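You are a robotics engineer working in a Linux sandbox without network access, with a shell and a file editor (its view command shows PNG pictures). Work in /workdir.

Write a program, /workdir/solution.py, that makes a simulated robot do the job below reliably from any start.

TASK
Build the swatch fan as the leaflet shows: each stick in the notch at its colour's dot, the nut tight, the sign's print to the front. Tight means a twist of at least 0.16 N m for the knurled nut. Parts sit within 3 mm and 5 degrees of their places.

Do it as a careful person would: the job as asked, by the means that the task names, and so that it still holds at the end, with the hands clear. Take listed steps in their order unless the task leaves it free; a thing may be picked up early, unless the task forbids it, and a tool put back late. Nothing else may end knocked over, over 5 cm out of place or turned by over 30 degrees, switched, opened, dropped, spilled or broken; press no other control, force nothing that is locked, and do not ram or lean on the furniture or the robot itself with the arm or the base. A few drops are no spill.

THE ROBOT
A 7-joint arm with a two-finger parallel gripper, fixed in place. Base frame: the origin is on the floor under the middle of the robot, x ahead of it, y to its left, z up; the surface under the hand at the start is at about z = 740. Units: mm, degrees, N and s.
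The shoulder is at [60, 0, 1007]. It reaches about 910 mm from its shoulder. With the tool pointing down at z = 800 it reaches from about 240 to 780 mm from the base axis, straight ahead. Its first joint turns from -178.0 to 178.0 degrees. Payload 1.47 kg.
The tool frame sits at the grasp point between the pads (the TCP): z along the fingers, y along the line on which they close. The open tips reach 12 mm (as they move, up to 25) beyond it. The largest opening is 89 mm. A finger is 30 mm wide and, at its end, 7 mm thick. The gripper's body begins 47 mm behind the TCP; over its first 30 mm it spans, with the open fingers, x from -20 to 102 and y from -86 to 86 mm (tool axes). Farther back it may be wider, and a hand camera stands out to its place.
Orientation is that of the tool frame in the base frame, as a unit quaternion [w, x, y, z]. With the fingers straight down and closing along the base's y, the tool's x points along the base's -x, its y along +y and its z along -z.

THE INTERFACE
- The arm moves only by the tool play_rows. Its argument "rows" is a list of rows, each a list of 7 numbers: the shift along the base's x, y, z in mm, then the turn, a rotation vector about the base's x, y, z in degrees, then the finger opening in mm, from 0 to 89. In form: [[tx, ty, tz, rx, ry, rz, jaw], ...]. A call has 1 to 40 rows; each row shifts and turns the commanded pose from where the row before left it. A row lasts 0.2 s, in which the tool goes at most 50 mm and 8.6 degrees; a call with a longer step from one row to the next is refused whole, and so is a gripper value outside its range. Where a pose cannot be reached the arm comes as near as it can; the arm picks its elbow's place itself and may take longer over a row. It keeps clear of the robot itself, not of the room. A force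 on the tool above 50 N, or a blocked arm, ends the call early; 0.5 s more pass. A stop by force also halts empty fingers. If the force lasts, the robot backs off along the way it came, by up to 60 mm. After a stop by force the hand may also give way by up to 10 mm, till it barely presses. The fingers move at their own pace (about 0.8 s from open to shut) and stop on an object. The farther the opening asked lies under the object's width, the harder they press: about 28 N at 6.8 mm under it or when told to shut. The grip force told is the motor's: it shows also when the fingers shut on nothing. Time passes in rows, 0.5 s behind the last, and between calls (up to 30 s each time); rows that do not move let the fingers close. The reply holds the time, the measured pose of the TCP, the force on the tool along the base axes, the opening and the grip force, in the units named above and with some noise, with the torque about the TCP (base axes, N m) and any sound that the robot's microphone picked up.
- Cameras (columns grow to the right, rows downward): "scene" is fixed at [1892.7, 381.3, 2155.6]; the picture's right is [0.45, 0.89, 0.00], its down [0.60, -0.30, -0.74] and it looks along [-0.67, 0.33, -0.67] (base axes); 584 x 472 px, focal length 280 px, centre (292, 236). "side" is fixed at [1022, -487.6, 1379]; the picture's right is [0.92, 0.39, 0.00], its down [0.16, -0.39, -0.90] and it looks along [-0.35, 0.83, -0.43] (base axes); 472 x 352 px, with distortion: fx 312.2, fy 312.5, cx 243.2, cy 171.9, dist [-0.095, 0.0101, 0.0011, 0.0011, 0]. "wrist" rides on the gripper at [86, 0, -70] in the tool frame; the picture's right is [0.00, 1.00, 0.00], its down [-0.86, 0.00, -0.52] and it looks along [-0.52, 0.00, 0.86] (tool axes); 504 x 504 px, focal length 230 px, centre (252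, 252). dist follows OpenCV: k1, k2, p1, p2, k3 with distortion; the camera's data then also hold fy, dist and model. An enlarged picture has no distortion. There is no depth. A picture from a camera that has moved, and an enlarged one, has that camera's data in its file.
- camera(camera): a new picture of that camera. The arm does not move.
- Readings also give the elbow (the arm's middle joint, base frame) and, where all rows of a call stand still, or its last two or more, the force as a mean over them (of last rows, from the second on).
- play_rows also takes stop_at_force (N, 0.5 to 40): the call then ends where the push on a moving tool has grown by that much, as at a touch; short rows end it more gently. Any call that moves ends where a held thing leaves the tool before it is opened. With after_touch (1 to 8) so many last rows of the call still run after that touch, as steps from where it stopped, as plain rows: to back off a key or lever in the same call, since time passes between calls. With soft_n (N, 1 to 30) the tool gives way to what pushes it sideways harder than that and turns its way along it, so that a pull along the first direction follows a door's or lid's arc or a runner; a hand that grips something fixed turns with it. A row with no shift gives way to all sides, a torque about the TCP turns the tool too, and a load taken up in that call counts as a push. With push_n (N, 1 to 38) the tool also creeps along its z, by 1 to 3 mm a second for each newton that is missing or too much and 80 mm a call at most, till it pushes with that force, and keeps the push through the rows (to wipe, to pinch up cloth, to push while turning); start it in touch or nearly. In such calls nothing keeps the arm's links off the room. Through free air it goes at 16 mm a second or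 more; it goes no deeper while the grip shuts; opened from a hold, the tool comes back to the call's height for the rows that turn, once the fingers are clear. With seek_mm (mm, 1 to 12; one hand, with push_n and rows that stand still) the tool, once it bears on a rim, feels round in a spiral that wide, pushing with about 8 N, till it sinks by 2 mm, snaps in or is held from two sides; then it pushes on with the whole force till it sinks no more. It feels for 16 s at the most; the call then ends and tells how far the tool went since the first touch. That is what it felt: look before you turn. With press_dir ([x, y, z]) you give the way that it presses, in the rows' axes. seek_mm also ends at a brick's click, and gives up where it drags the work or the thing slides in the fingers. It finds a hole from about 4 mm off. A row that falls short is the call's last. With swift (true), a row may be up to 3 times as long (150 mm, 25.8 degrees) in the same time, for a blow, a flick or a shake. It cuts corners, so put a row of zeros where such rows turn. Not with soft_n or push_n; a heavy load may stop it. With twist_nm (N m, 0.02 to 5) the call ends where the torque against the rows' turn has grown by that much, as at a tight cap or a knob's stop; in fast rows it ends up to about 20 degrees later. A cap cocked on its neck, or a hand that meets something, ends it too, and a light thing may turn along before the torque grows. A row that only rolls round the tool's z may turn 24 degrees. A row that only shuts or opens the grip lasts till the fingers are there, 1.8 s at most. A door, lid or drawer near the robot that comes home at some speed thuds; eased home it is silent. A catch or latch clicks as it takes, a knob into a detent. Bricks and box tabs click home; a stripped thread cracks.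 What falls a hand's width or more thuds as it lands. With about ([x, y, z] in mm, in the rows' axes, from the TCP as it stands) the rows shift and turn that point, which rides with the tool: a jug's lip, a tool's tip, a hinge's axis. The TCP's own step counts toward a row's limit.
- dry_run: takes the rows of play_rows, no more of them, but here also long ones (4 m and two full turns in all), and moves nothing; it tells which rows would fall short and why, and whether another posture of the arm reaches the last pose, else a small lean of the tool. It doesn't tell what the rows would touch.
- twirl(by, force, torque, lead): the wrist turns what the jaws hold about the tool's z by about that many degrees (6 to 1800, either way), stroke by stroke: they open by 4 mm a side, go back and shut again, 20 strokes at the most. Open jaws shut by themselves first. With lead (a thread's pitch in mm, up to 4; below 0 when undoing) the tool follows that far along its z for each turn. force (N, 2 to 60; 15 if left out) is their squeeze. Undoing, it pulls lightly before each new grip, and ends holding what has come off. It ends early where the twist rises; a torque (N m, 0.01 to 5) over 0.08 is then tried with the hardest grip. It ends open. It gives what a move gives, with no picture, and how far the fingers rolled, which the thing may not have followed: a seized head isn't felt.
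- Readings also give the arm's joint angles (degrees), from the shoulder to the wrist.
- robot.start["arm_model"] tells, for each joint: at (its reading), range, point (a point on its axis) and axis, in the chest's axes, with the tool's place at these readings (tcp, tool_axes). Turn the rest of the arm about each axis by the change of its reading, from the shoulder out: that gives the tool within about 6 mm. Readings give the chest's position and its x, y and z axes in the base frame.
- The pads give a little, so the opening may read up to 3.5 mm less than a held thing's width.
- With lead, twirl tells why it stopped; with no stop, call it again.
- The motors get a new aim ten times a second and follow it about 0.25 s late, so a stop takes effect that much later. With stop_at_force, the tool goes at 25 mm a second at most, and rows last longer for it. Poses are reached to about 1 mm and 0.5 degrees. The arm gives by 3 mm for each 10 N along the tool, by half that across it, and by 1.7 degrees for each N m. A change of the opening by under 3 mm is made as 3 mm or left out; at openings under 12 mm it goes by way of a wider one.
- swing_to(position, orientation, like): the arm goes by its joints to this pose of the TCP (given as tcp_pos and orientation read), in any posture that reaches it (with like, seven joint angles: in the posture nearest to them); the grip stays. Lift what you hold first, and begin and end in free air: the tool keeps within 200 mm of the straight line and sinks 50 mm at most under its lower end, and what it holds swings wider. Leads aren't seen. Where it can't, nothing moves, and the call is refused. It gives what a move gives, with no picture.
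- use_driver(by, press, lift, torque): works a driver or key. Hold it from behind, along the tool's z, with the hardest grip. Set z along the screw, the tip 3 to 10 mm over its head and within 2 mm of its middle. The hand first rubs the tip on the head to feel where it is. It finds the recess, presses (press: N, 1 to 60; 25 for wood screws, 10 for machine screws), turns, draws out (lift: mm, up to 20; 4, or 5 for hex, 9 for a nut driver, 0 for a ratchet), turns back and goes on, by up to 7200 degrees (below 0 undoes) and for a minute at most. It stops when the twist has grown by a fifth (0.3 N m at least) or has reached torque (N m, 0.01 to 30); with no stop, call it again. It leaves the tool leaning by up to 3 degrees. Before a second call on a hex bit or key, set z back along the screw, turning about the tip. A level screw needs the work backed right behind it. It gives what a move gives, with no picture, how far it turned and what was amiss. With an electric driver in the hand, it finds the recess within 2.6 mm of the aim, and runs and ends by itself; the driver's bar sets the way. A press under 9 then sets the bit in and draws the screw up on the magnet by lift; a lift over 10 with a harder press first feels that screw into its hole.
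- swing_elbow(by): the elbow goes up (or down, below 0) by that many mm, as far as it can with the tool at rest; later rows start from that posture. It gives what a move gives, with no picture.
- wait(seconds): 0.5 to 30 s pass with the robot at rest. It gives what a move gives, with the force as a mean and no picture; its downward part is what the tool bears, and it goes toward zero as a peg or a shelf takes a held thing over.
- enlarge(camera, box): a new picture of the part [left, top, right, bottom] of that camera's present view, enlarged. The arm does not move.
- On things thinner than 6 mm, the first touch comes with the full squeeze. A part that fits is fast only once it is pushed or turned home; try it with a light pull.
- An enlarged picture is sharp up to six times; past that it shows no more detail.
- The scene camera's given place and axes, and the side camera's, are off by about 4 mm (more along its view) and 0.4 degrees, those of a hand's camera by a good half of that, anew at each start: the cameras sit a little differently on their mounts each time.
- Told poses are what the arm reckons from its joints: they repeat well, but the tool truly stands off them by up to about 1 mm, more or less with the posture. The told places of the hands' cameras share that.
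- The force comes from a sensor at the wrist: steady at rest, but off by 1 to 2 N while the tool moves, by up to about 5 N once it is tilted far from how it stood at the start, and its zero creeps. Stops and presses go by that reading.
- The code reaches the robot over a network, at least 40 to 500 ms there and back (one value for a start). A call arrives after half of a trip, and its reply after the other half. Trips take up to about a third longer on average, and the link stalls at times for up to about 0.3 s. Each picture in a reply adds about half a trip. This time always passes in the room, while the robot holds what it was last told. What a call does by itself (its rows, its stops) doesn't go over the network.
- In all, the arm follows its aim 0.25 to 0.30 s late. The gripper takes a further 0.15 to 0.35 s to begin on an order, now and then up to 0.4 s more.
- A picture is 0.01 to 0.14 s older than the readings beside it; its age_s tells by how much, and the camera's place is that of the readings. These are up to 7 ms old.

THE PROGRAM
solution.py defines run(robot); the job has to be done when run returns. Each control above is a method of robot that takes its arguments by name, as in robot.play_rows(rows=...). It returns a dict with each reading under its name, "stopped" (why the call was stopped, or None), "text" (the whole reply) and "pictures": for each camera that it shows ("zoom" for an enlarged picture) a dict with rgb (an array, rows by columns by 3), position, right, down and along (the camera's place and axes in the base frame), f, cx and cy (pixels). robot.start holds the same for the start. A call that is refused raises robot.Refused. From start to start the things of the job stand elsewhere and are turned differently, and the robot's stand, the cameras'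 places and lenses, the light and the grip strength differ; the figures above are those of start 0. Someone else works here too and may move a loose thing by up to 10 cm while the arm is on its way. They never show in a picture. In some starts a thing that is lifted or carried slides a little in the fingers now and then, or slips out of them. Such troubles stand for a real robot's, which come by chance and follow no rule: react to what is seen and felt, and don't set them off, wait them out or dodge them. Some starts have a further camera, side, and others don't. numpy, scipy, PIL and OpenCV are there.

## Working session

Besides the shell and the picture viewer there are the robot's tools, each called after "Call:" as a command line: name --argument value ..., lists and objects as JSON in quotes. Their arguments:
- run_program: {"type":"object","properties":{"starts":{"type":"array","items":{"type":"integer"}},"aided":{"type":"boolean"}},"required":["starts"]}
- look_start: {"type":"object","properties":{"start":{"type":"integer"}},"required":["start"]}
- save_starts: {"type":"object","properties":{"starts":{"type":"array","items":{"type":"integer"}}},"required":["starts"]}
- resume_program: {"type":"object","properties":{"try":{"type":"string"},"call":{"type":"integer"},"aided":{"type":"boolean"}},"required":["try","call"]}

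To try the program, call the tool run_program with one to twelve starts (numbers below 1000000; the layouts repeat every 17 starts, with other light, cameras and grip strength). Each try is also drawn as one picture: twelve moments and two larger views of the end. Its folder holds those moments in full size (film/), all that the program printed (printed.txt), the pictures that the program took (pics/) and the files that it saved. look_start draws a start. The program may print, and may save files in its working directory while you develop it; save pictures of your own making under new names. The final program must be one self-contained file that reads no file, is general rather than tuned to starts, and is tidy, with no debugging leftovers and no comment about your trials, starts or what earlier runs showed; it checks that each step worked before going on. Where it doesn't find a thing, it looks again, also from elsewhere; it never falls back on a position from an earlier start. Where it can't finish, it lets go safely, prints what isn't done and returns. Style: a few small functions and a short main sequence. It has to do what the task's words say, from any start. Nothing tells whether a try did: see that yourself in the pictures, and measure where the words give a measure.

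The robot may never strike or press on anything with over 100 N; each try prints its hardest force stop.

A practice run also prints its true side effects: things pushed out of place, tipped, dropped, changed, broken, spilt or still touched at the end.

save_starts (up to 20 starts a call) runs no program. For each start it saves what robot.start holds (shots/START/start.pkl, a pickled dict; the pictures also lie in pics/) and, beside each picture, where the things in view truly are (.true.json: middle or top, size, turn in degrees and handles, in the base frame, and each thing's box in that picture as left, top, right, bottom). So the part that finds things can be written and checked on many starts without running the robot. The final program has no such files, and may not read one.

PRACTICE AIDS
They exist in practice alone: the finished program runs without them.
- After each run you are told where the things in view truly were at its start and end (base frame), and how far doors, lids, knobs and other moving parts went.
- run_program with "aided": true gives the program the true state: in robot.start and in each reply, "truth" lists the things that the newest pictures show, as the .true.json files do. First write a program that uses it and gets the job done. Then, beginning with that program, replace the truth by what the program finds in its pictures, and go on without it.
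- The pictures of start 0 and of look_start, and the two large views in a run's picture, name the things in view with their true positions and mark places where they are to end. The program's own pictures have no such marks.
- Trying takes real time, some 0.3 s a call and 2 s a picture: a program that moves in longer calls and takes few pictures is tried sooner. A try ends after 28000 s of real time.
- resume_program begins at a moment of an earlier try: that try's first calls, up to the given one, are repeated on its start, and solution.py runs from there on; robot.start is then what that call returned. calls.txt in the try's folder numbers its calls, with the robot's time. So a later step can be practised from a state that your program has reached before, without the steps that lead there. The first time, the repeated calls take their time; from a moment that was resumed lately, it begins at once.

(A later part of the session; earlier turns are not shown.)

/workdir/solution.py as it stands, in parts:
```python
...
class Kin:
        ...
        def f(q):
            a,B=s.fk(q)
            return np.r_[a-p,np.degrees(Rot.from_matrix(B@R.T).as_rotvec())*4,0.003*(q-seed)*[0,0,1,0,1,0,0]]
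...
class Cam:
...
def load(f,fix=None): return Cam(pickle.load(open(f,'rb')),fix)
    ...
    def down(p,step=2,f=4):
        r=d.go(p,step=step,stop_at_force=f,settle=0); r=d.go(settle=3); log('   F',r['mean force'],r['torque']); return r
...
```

View /workdir/v/a.png

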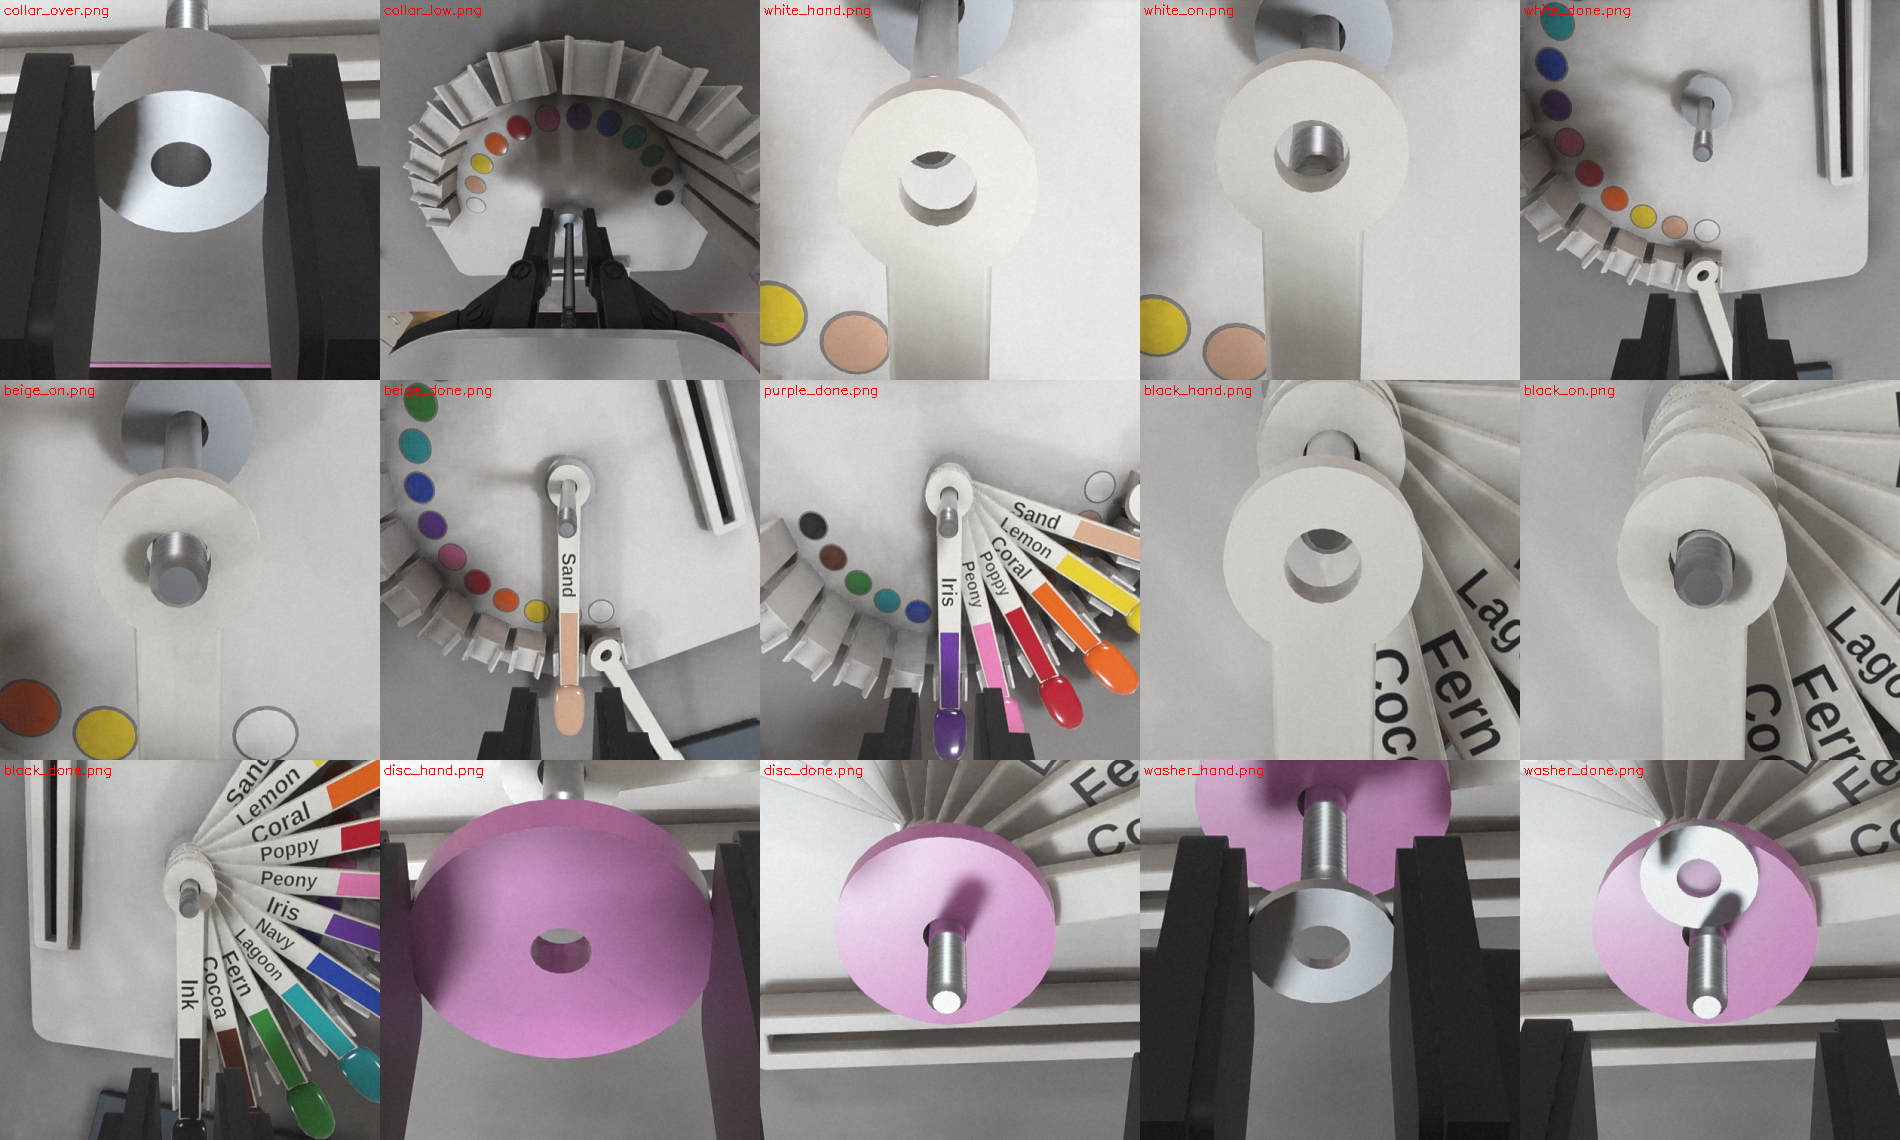

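```bash
mkdir -p /workdir/src && cd /workdir && cat > src/a_head.py <<'E'
"""Builds the swatch fan as its leaflet shows: collar, twelve sticks, cover disc, washer, nut, sign.

Things are found by laying models of their edges over the hand camera's pictures. Lengths are in mm,
angles in degrees, and poses are 4 x 4 matrices in the robot's base frame.
"""
import cv2
import numpy as np
from scipy.ndimage import gaussian_filter1d, maximum_filter
from scipy.optimize import least_squares
from scipy.spatial.transform import Rotation

TABLE = 740.0                       # height of the table, till the camera has measured it
TIP = 25.2                          # the nearly shut fingertips reach this far beyond the TCP


class Trouble(Exception):
    """A step did not work; the message says how."""


# ------------------------------------------------------------------ poses

def frame(position=(0, 0, 0), turn=(0, 0, 0)):
    """The pose at a position, turned by a rotation vector."""
    pose = np.eye(4)
    pose[:3, :3] = cv2.Rodrigues(np.radians(np.array(turn, float)))[0]
    pose[:3, 3] = position
    return pose


def level(position, yaw=0.0):
    return frame(position, (0, 0, yaw))


def shifted(pose, x=0.0, y=0.0, z=0.0):
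    return frame((x, y, z)) @ pose


def carry(pose, points):
    return np.asarray(points, float) @ pose[:3, :3].T + pose[:3, 3]


def turn_between(start, end):
    return Rotation.from_matrix(end[:3, :3] @ start[:3, :3].T).as_rotvec(degrees=True)


def bearing(vector):
    return np.degrees(np.arctan2(vector[1], vector[0]))


def slant(pose):
    """How far the pose's z axis is from the vertical, up or down."""
    return np.degrees(np.arccos(min(1.0, abs(pose[2, 2]))))


def hand_at(position, yaw, lean=0.0):
    """The tool pointing down, its camera looking along yaw; a lean raises the camera's side."""
    return level(position, yaw) @ frame(turn=(0, 180 + lean, 0))
E
cat > src/b_arm.py <<'E'


# ------------------------------------------------------------------ arm

class Arm:
    """Moves the tool: by rows close to things, by the joints from place to place."""

    def __init__(self, robot):
        self.robot, self.reading, self.jaw = robot, robot.start, 89.0
        model = robot.start["arm_model"]
        chest = frame(robot.start["chest position"])
        chest[:3, :3] = np.array(robot.start["chest axes"]).T
        self.zero, self.limits = np.array(model["at"]), np.array(model["range"])
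        self.pivots, self.axes = carry(chest, model["point"]), np.array(model["axis"]) @ chest[:3, :3].T
        self.home = chest @ frame(model["tcp"])
        self.home[:3, :3] = Rotation.from_matrix(chest[:3, :3] @ np.array(model["tool_axes"]).T).as_matrix()
        self.shoulder = self.pivots[0]

    @property
    def pose(self):
        pose = frame(self.reading["tcp_pos"])
        pose[:3, :3] = Rotation.from_quat(np.roll(self.reading["orientation"], -1)).as_matrix()
        return pose

    @property
    def joints(self):
        return np.array(self.reading["joint angles"])

    def forward(self, joints):
        pose = self.home
        for pivot, axis, angle in zip(self.pivots[::-1], self.axes[::-1], (joints - self.zero)[::-1]):
            step = frame(turn=axis * angle)
            step[:3, 3] = pivot - step[:3, :3] @ pivot
            pose = step @ pose
        return pose

    def solve(self, goal, seed, pull, margin=8, yaw_weight=1.0):
        """Joints for a pose, each drawn toward the seed by its pull, and what is left of the error."""
        def error(joints):
            pose = self.forward(joints)
            turn = turn_between(goal, pose) if yaw_weight else 57 * (pose[:3, 2] - goal[:3, 2])
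            return np.r_[pose[:3, 3] - goal[:3, 3], 4 * turn, np.multiply(pull, joints - seed)]
        low, high = self.limits[:, 0] + margin, self.limits[:, 1] - margin
        low[3] = max(low[3], 38)
        fit = least_squares(error, np.clip(seed, low + 1, high - 1), bounds=(low, high), xtol=1e-5, max_nfev=60)
        return fit.x, np.linalg.norm(fit.fun[:6])

    def posture(self, goal):
        """Joints for a pose with the elbow as high as the last joint's range allows, or None."""
        outward = bearing(goal[:3, 3] - self.shoulder)
        roll = (outward - bearing(goal[:3, 1]) + 90) % 360 - 180
        options = []
        for swivel in (0,) if abs(roll) < 150 else (0, 40, -40, 80, -80):
            last = np.clip(roll, -155, 155) if swivel == 0 else 155 * np.sign(swivel)
            seed = np.array([outward + swivel, 20, -swivel, 110, 0, 50, last])
            joints, miss = self.solve(goal, seed, (0, 0, 0.002, 0, 0.01, 0, 0), margin=(5, 5, 8, 5, 8, 5, 16))
            if miss < 0.5:
                options.append((abs(joints[4]) + 0.1 * abs(joints - self.joints).sum(), joints))
        return min(options, key=lambda option: option[0])[1] if options else None

    def waypoints(self, start, end, depth=4):
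        """Postures between which the joints can run evenly with the tool near the straight line."""
        first, last = self.forward(start), self.forward(end)
        for share in (0.5, 0.25, 0.75):
            pose, wanted = self.forward(start + share * (end - start)), first + share * (last - first)
            off = pose[:3, 3] - wanted[:3, 3]
            if depth and (np.linalg.norm(off) > 40 or off[2] < -5 or np.linalg.norm(pose[:3, 2] - wanted[:3, 2]) > 0.1):
                middle = self.solve((first + last) / 2, (start + end) / 2, 0.02, margin=2, yaw_weight=0)[0]
                return self.waypoints(start, middle, depth - 1) + self.waypoints(middle, end, depth - 1)
        return [end]

    def swing(self, goal):
        """Goes to a pose through free air."""
        end = self.posture(goal)
        if end is None:
            raise Trouble("it is out of reach")
        for joints in self.waypoints(self.joints, end):
            pose = goal if joints is end else self.forward(joints)
            self.reading = self.robot.swing_to(
                position=pose[:3, 3].tolist(), like=joints.tolist(),
                orientation=np.roll(Rotation.from_matrix(pose[:3, :3]).as_quat(), 1).tolist())
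            if self.reading["stopped"]:
                raise Trouble(self.reading["stopped"])

    def move(self, goal, jaw=None, pace=30.0, touch=None):
        """Goes straight to a pose at pace mm a row; False if a touch of that many newtons ends the way."""
        self.jaw = self.jaw if jaw is None else float(jaw)
        shift, turn = goal[:3, 3] - self.pose[:3, 3], turn_between(self.pose, goal)
        count = int(np.clip(np.ceil(max(np.linalg.norm(shift) / pace, np.linalg.norm(turn) / 8)), 1, 40))
        rows = [[*(shift / count).tolist(), *(turn / count).tolist(), self.jaw]] * count
        self.reading = self.robot.play_rows(rows=rows, **({"stop_at_force": touch} if touch else {}))
        return not self.reading["stopped"]

    def grip(self, jaw):
        """Opens or shuts the fingers, and tells how far apart they end."""
        self.jaw = float(jaw)
        self.reading = self.robot.play_rows(rows=[[0, 0, 0, 0, 0, 0, self.jaw]] * 2)
        return self.reading["grip_width"]
E
cat > src/rec.py <<'E'


import pickle as _pk, time as _tm
_LOG=open('log.txt','w')
def log(*a): print(*a,file=_LOG,flush=True)
class Rec:
    def __init__(s,r):
        s.r=r; s.start=r.start; s.Refused=r.Refused; s.n=0; s.f=open('calls.pkl','wb'); s.t0=_tm.time(); s.dump('start',{},r.start)
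    def dump(s,name,kw,out):
        o=dict(out); o['pictures']={}
        for k,v in out.get('pictures',{}).items():
            fn=f'p{s.n:04d}_{k}.png'; cv2.imwrite(fn,v['rgb'][:,:,::-1]); o['pictures'][k]={**{a:b for a,b in v.items() if a!='rgb'},'file':fn}
        _pk.dump((s.n,name,kw,o),s.f); s.f.flush()
    def __getattr__(s,name):
        def call(**kw):
            s.n+=1
            short={k:(v if k!='rows' else (len(v),np.round(np.sum(v,0)[:6],1).tolist(),v[-1][6])) for k,v in kw.items() if k not in('orientation','like','position','camera')}
            try: out=getattr(s.r,name)(**kw)
            except s.Refused as e: log(f'#{s.n}',name,kw if name=='swing_to' else short,'REFUSED',e); raise
            s.dump(name,kw,out)
            if 'tcp_pos' in out:
                extra=[l for l in out['text'].split('\n') if l.split(':')[0] not in('time','tcp_pos','orientation','force','mean force','torque','grip_width','finger_force','joint angles','elbow','chest position','chest axes',"joints allow a turn about the tool's z of")]
                log(f'#{s.n}',f"{out['time']}s/{_tm.time()-s.t0:.0f}",name,short,out['tcp_pos'],[int(j) for j in out['joint angles']],'F',out['force'],'w',out['grip_width'],out['finger_force'],' | '.join(extra)[:400])
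            else: log(f'#{s.n}',name,short)
            return out
        return call
E
cat src/a_head.py src/b_arm.py src/rec.py > solution.py; cat >> solution.py <<'E'
def run(robot):
    robot=Rec(robot); arm=Arm(robot)
    arm.grip(0)
    for az in (75,35,-5,-45):
        p=arm.shoulder+[430*np.cos(np.radians(az)),430*np.sin(np.radians(az)),0]; p[2]=1040
        arm.swing(hand_at(p,az+180,31))
        for box in ([0,0,252,252],[252,0,504,252],[0,252,252,504],[252,252,504,504]): robot.enlarge(camera='wrist',box=box)
E
cat > t1.py <<'E'
import pickle,time,numpy as np
np.set_printoptions(precision=1,suppress=True,linewidth=160)
exec(open('src/a_head.py').read()+open('src/b_arm.py').read())
class R: pass
for s in range(17):
    r=R(); r.start=pickle.load(open(f'shots/{s}/start.pkl','rb')); arm=Arm(r)
    az=75;p=arm.shoulder+[430*np.cos(np.radians(az)),430*np.sin(np.radians(az)),0]; p[2]=1040
    g=hand_at(p,az+180,31); t=time.time(); q=arm.posture(g); w=arm.waypoints(arm.joints,q)
    print(s,arm.joints,q,len(w),round(time.time()-t,2))
print(g)
for rad in (300,400,500,650,700,712,720):
  for yaw in (-25,-15,-5,0,5,15,25):
    t=time.time(); q=arm.posture(hand_at([60+rad,0,790],yaw)); print(rad,yaw,q,round(time.time()-t,2))
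E
python3 t1.py
```

```text
0 [  90.9  -46.9  -64.6  123.7  -41.7   83.2 -138.3] [ 75.  -31.   -0.  145.7   0.   34.3   0. ] 2 0.03
1 [  66.4  -26.     3.9  125.     1.8   81.  -110.4] [ 75.  -31.    0.  145.7  -0.   34.3   0. ] 2 0.03
2 [  79.5   61.9 -117.3  120.6   52.    96.3  129.8] [ 75.  -31.   -0.  145.7   0.   34.3  -0. ] 5 0.11
3 [  57.9  -28.9  -25.1  135.7  -12.5   71.2 -140.4] [ 75.  -31.   -0.  145.7   0.   34.3   0. ] 1 0.01
4 [  86.1   61.2 -117.1  120.8   51.6   95.5  136.1] [ 75.  -31.   -0.  145.7   0.   34.3  -0. ] 5 0.17
5 [  37.    -2.9   -0.1  104.1    0.1   78.9 -143.1] [ 75.  -31.    0.  145.7  -0.   34.3   0. ] 1 0.01
6 [  44.5   -0.7    0.2   99.3    0.    81.3 -135.3] [ 75.  -31.    0.  145.7  -0.   34.3   0. ] 1 0.02
7 [-96.6 -51.9  65.2 123.5  46.1  86.5 132.6] [ 75.  -31.   -0.  145.7   0.   34.3   0. ] 4 0.04
8 [  74.4    5.3    0.7   95.8   -0.1   79.  -104.9] [ 75.  -31.    0.  145.7  -0.   34.3   0. ] 1 0.01
9 [-79.1 -51.8  48.7 121.6  36.5  96.7 141.1] [ 75.  -31.   -0.  145.7   0.   34.3  -0. ] 3 0.05
10 [  61.   -13.8   -0.3  128.2   -0.1   65.5 -119.3] [ 75.  -31.   -0.  145.7   0.   34.2  -0. ] 1 0.02
11 [  69.8    2.8    0.4  109.9   -0.1   67.3 -109.8] [ 75.  -30.9  -0.  145.7   0.   34.3  -0. ] 1 0.02
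12 [ 81.    1.6   1.7 111.1  -0.1  67.3 -97.3] [ 75.  -31.   -0.  145.7   0.   34.3   0. ] 1 0.02
13 [-55.2 -12.6  37.7 107.9   7.7  82.1 160.8] [ 75.  -31.   -0.  145.7   0.   34.3  -0. ] 3 0.06
14 [-93.2 -45.9  60.9 116.9  38.9  89.9 137.8] [ 75.  -30.9  -0.  145.7   0.   34.2  -0. ] 4 0.04
15 [-98.1 -50.3  64.5 122.6  44.1  86.3 131.5] [ 75.  -31.    0.  145.7  -0.   34.3   0. ] 4 0.04
16 [-95.2 -51.2  63.5 121.3  44.3  88.4 134.6] [ 75.  -31.   -0.  145.7   0.   34.3   0. ] 4 0.05
[[   0.2    1.     0.1  171.3]
 [   0.8   -0.3    0.5  415.3]
 [   0.5    0.    -0.9 1040. ]
 [   0.     0.     0.     1. ]]
300 -25 [   0.   -10.8   -0.   163.2    0.    27.6 -155. ] 0.22
300 -15 [  18.4  -11.4  -20.3  163.1   -8.4   27.9 -159. ] 0.19
300 -5 [-137.4   14.9  132.6  162.5  -22.5   29.7 -159. ] 0.2
300 0 [ 128.8   17.7 -122.7  161.9   29.5   31.3  159. ] 0.22
300 5 [-42.7 -14.9  47.5 162.5  22.5  29.7 159. ] 0.19
300 15 [-18.5 -11.4  20.4 163.1   8.5  27.9 159. ] 0.18
300 25 [  0.  -10.8  -0.  163.2   0.   27.6 155. ] 0.23
400 -25 [  -0.     6.1    0.   143.4    0.    30.5 -155. ] 0.17
400 -15 [ -35.     7.4   34.2  143.3   -8.1   30.8 -159. ] 0.16
400 -5 [ -62.9   13.3   61.   142.7  -21.8   32.7 -159. ] 0.12
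400 0 [ 69.5  17.1 -67.2 142.1  28.7  34.5 159. ] 0.13
400 5 [ 62.9  13.3 -61.  142.6  21.8  32.7 159. ] 0.12
400 15 [ 35.    7.4 -34.3 143.3   8.2  30.8 159. ] 0.17
400 25 [ -0.    6.1   0.  143.4   0.   30.5 155. ] 0.19
500 -25 [  -0.    21.     0.   121.5    0.    37.5 -155. ] 0.18
500 -15 [ -13.9   21.7   14.1  121.4   -8.5   37.8 -159. ] 0.18
500 -5 [ 49.7  33.4 -52.3 119.4  37.7  45.4 159. ] 0.14
500 0 [ 42.6  29.  -44.2 120.1  30.1  42.3 159. ] 0.13
500 5 [ 34.3  25.6 -35.3 120.7  22.8  40.2 159. ] 0.14
500 15 [ 13.9  21.7 -14.2 121.4   8.5  37.9 159. ] 0.18
500 25 [ -0.   21.    0.  121.5   0.   37.5 155. ] 0.18
650 -25 [  -0.    46.6   -0.    78.4   -0.    55.  -155. ] 0.17
650 -15 [  -8.8   47.4   12.4   78.2  -11.1   55.6 -159. ] 0.15
650 -5 [ -22.9   52.2   33.8   77.1  -30.6   59.8 -159. ] 0.11
650 0 [ 29.5  57.  -45.6  76.2  41.8  63.9 159. ] 0.11
650 5 [ 22.9  52.3 -33.9  77.1  30.7  59.8 159. ] 0.11
650 15 [  8.8  47.4 -12.5  78.2  11.1  55.6 159. ] 0.16
650 25 [ -0.   46.6  -0.   78.4  -0.   55.  155. ] 0.17
700 -25 [  -0.    60.    -0.    54.4   -0.    65.6 -155. ] 0.13
700 -15 [  -7.8   61.    15.6   54.1  -14.9   66.5 -159. ] 0.13
700 -5 [ -20.3   68.4   45.9   52.2  -44.2   73.5 -159. ] 0.12
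700 0 [ 26.   78.1 -70.5  50.4  68.3  83.  159. ] 0.11
700 5 [ 20.3  68.4 -46.   52.1  44.2  73.5 159. ] 0.12
700 15 [  7.8  61.  -15.7  54.1  14.9  66.6 159. ] 0.13
700 25 [ -0.   60.   -0.   54.4  -0.   65.6 155. ] 0.12
712 -25 [  -0.    65.1   -0.    45.2   -0.    69.7 -155. ] 0.13
712 -15 [  -7.4   66.3   18.1   44.8  -17.5   70.9 -159. ] 0.12
712 -5 [ -19.2   76.    58.2   42.   -56.7   80.6 -159. ] 0.12
712 0 None 0.17
712 5 [ 19.2  76.1 -58.4  41.9  56.9  80.7 159. ] 0.12
712 15 [  7.4  66.3 -18.2  44.8  17.6  70.9 159. ] 0.12
712 25 [ -0.   65.1  -0.   45.2  -0.   69.7 155. ] 0.13
720 -25 None 0.14
720 -15 None 0.11
720 -5 None 0.13
720 0 None 0.16
720 5 None 0.12
720 15 None 0.11
720 25 None 0.12
```

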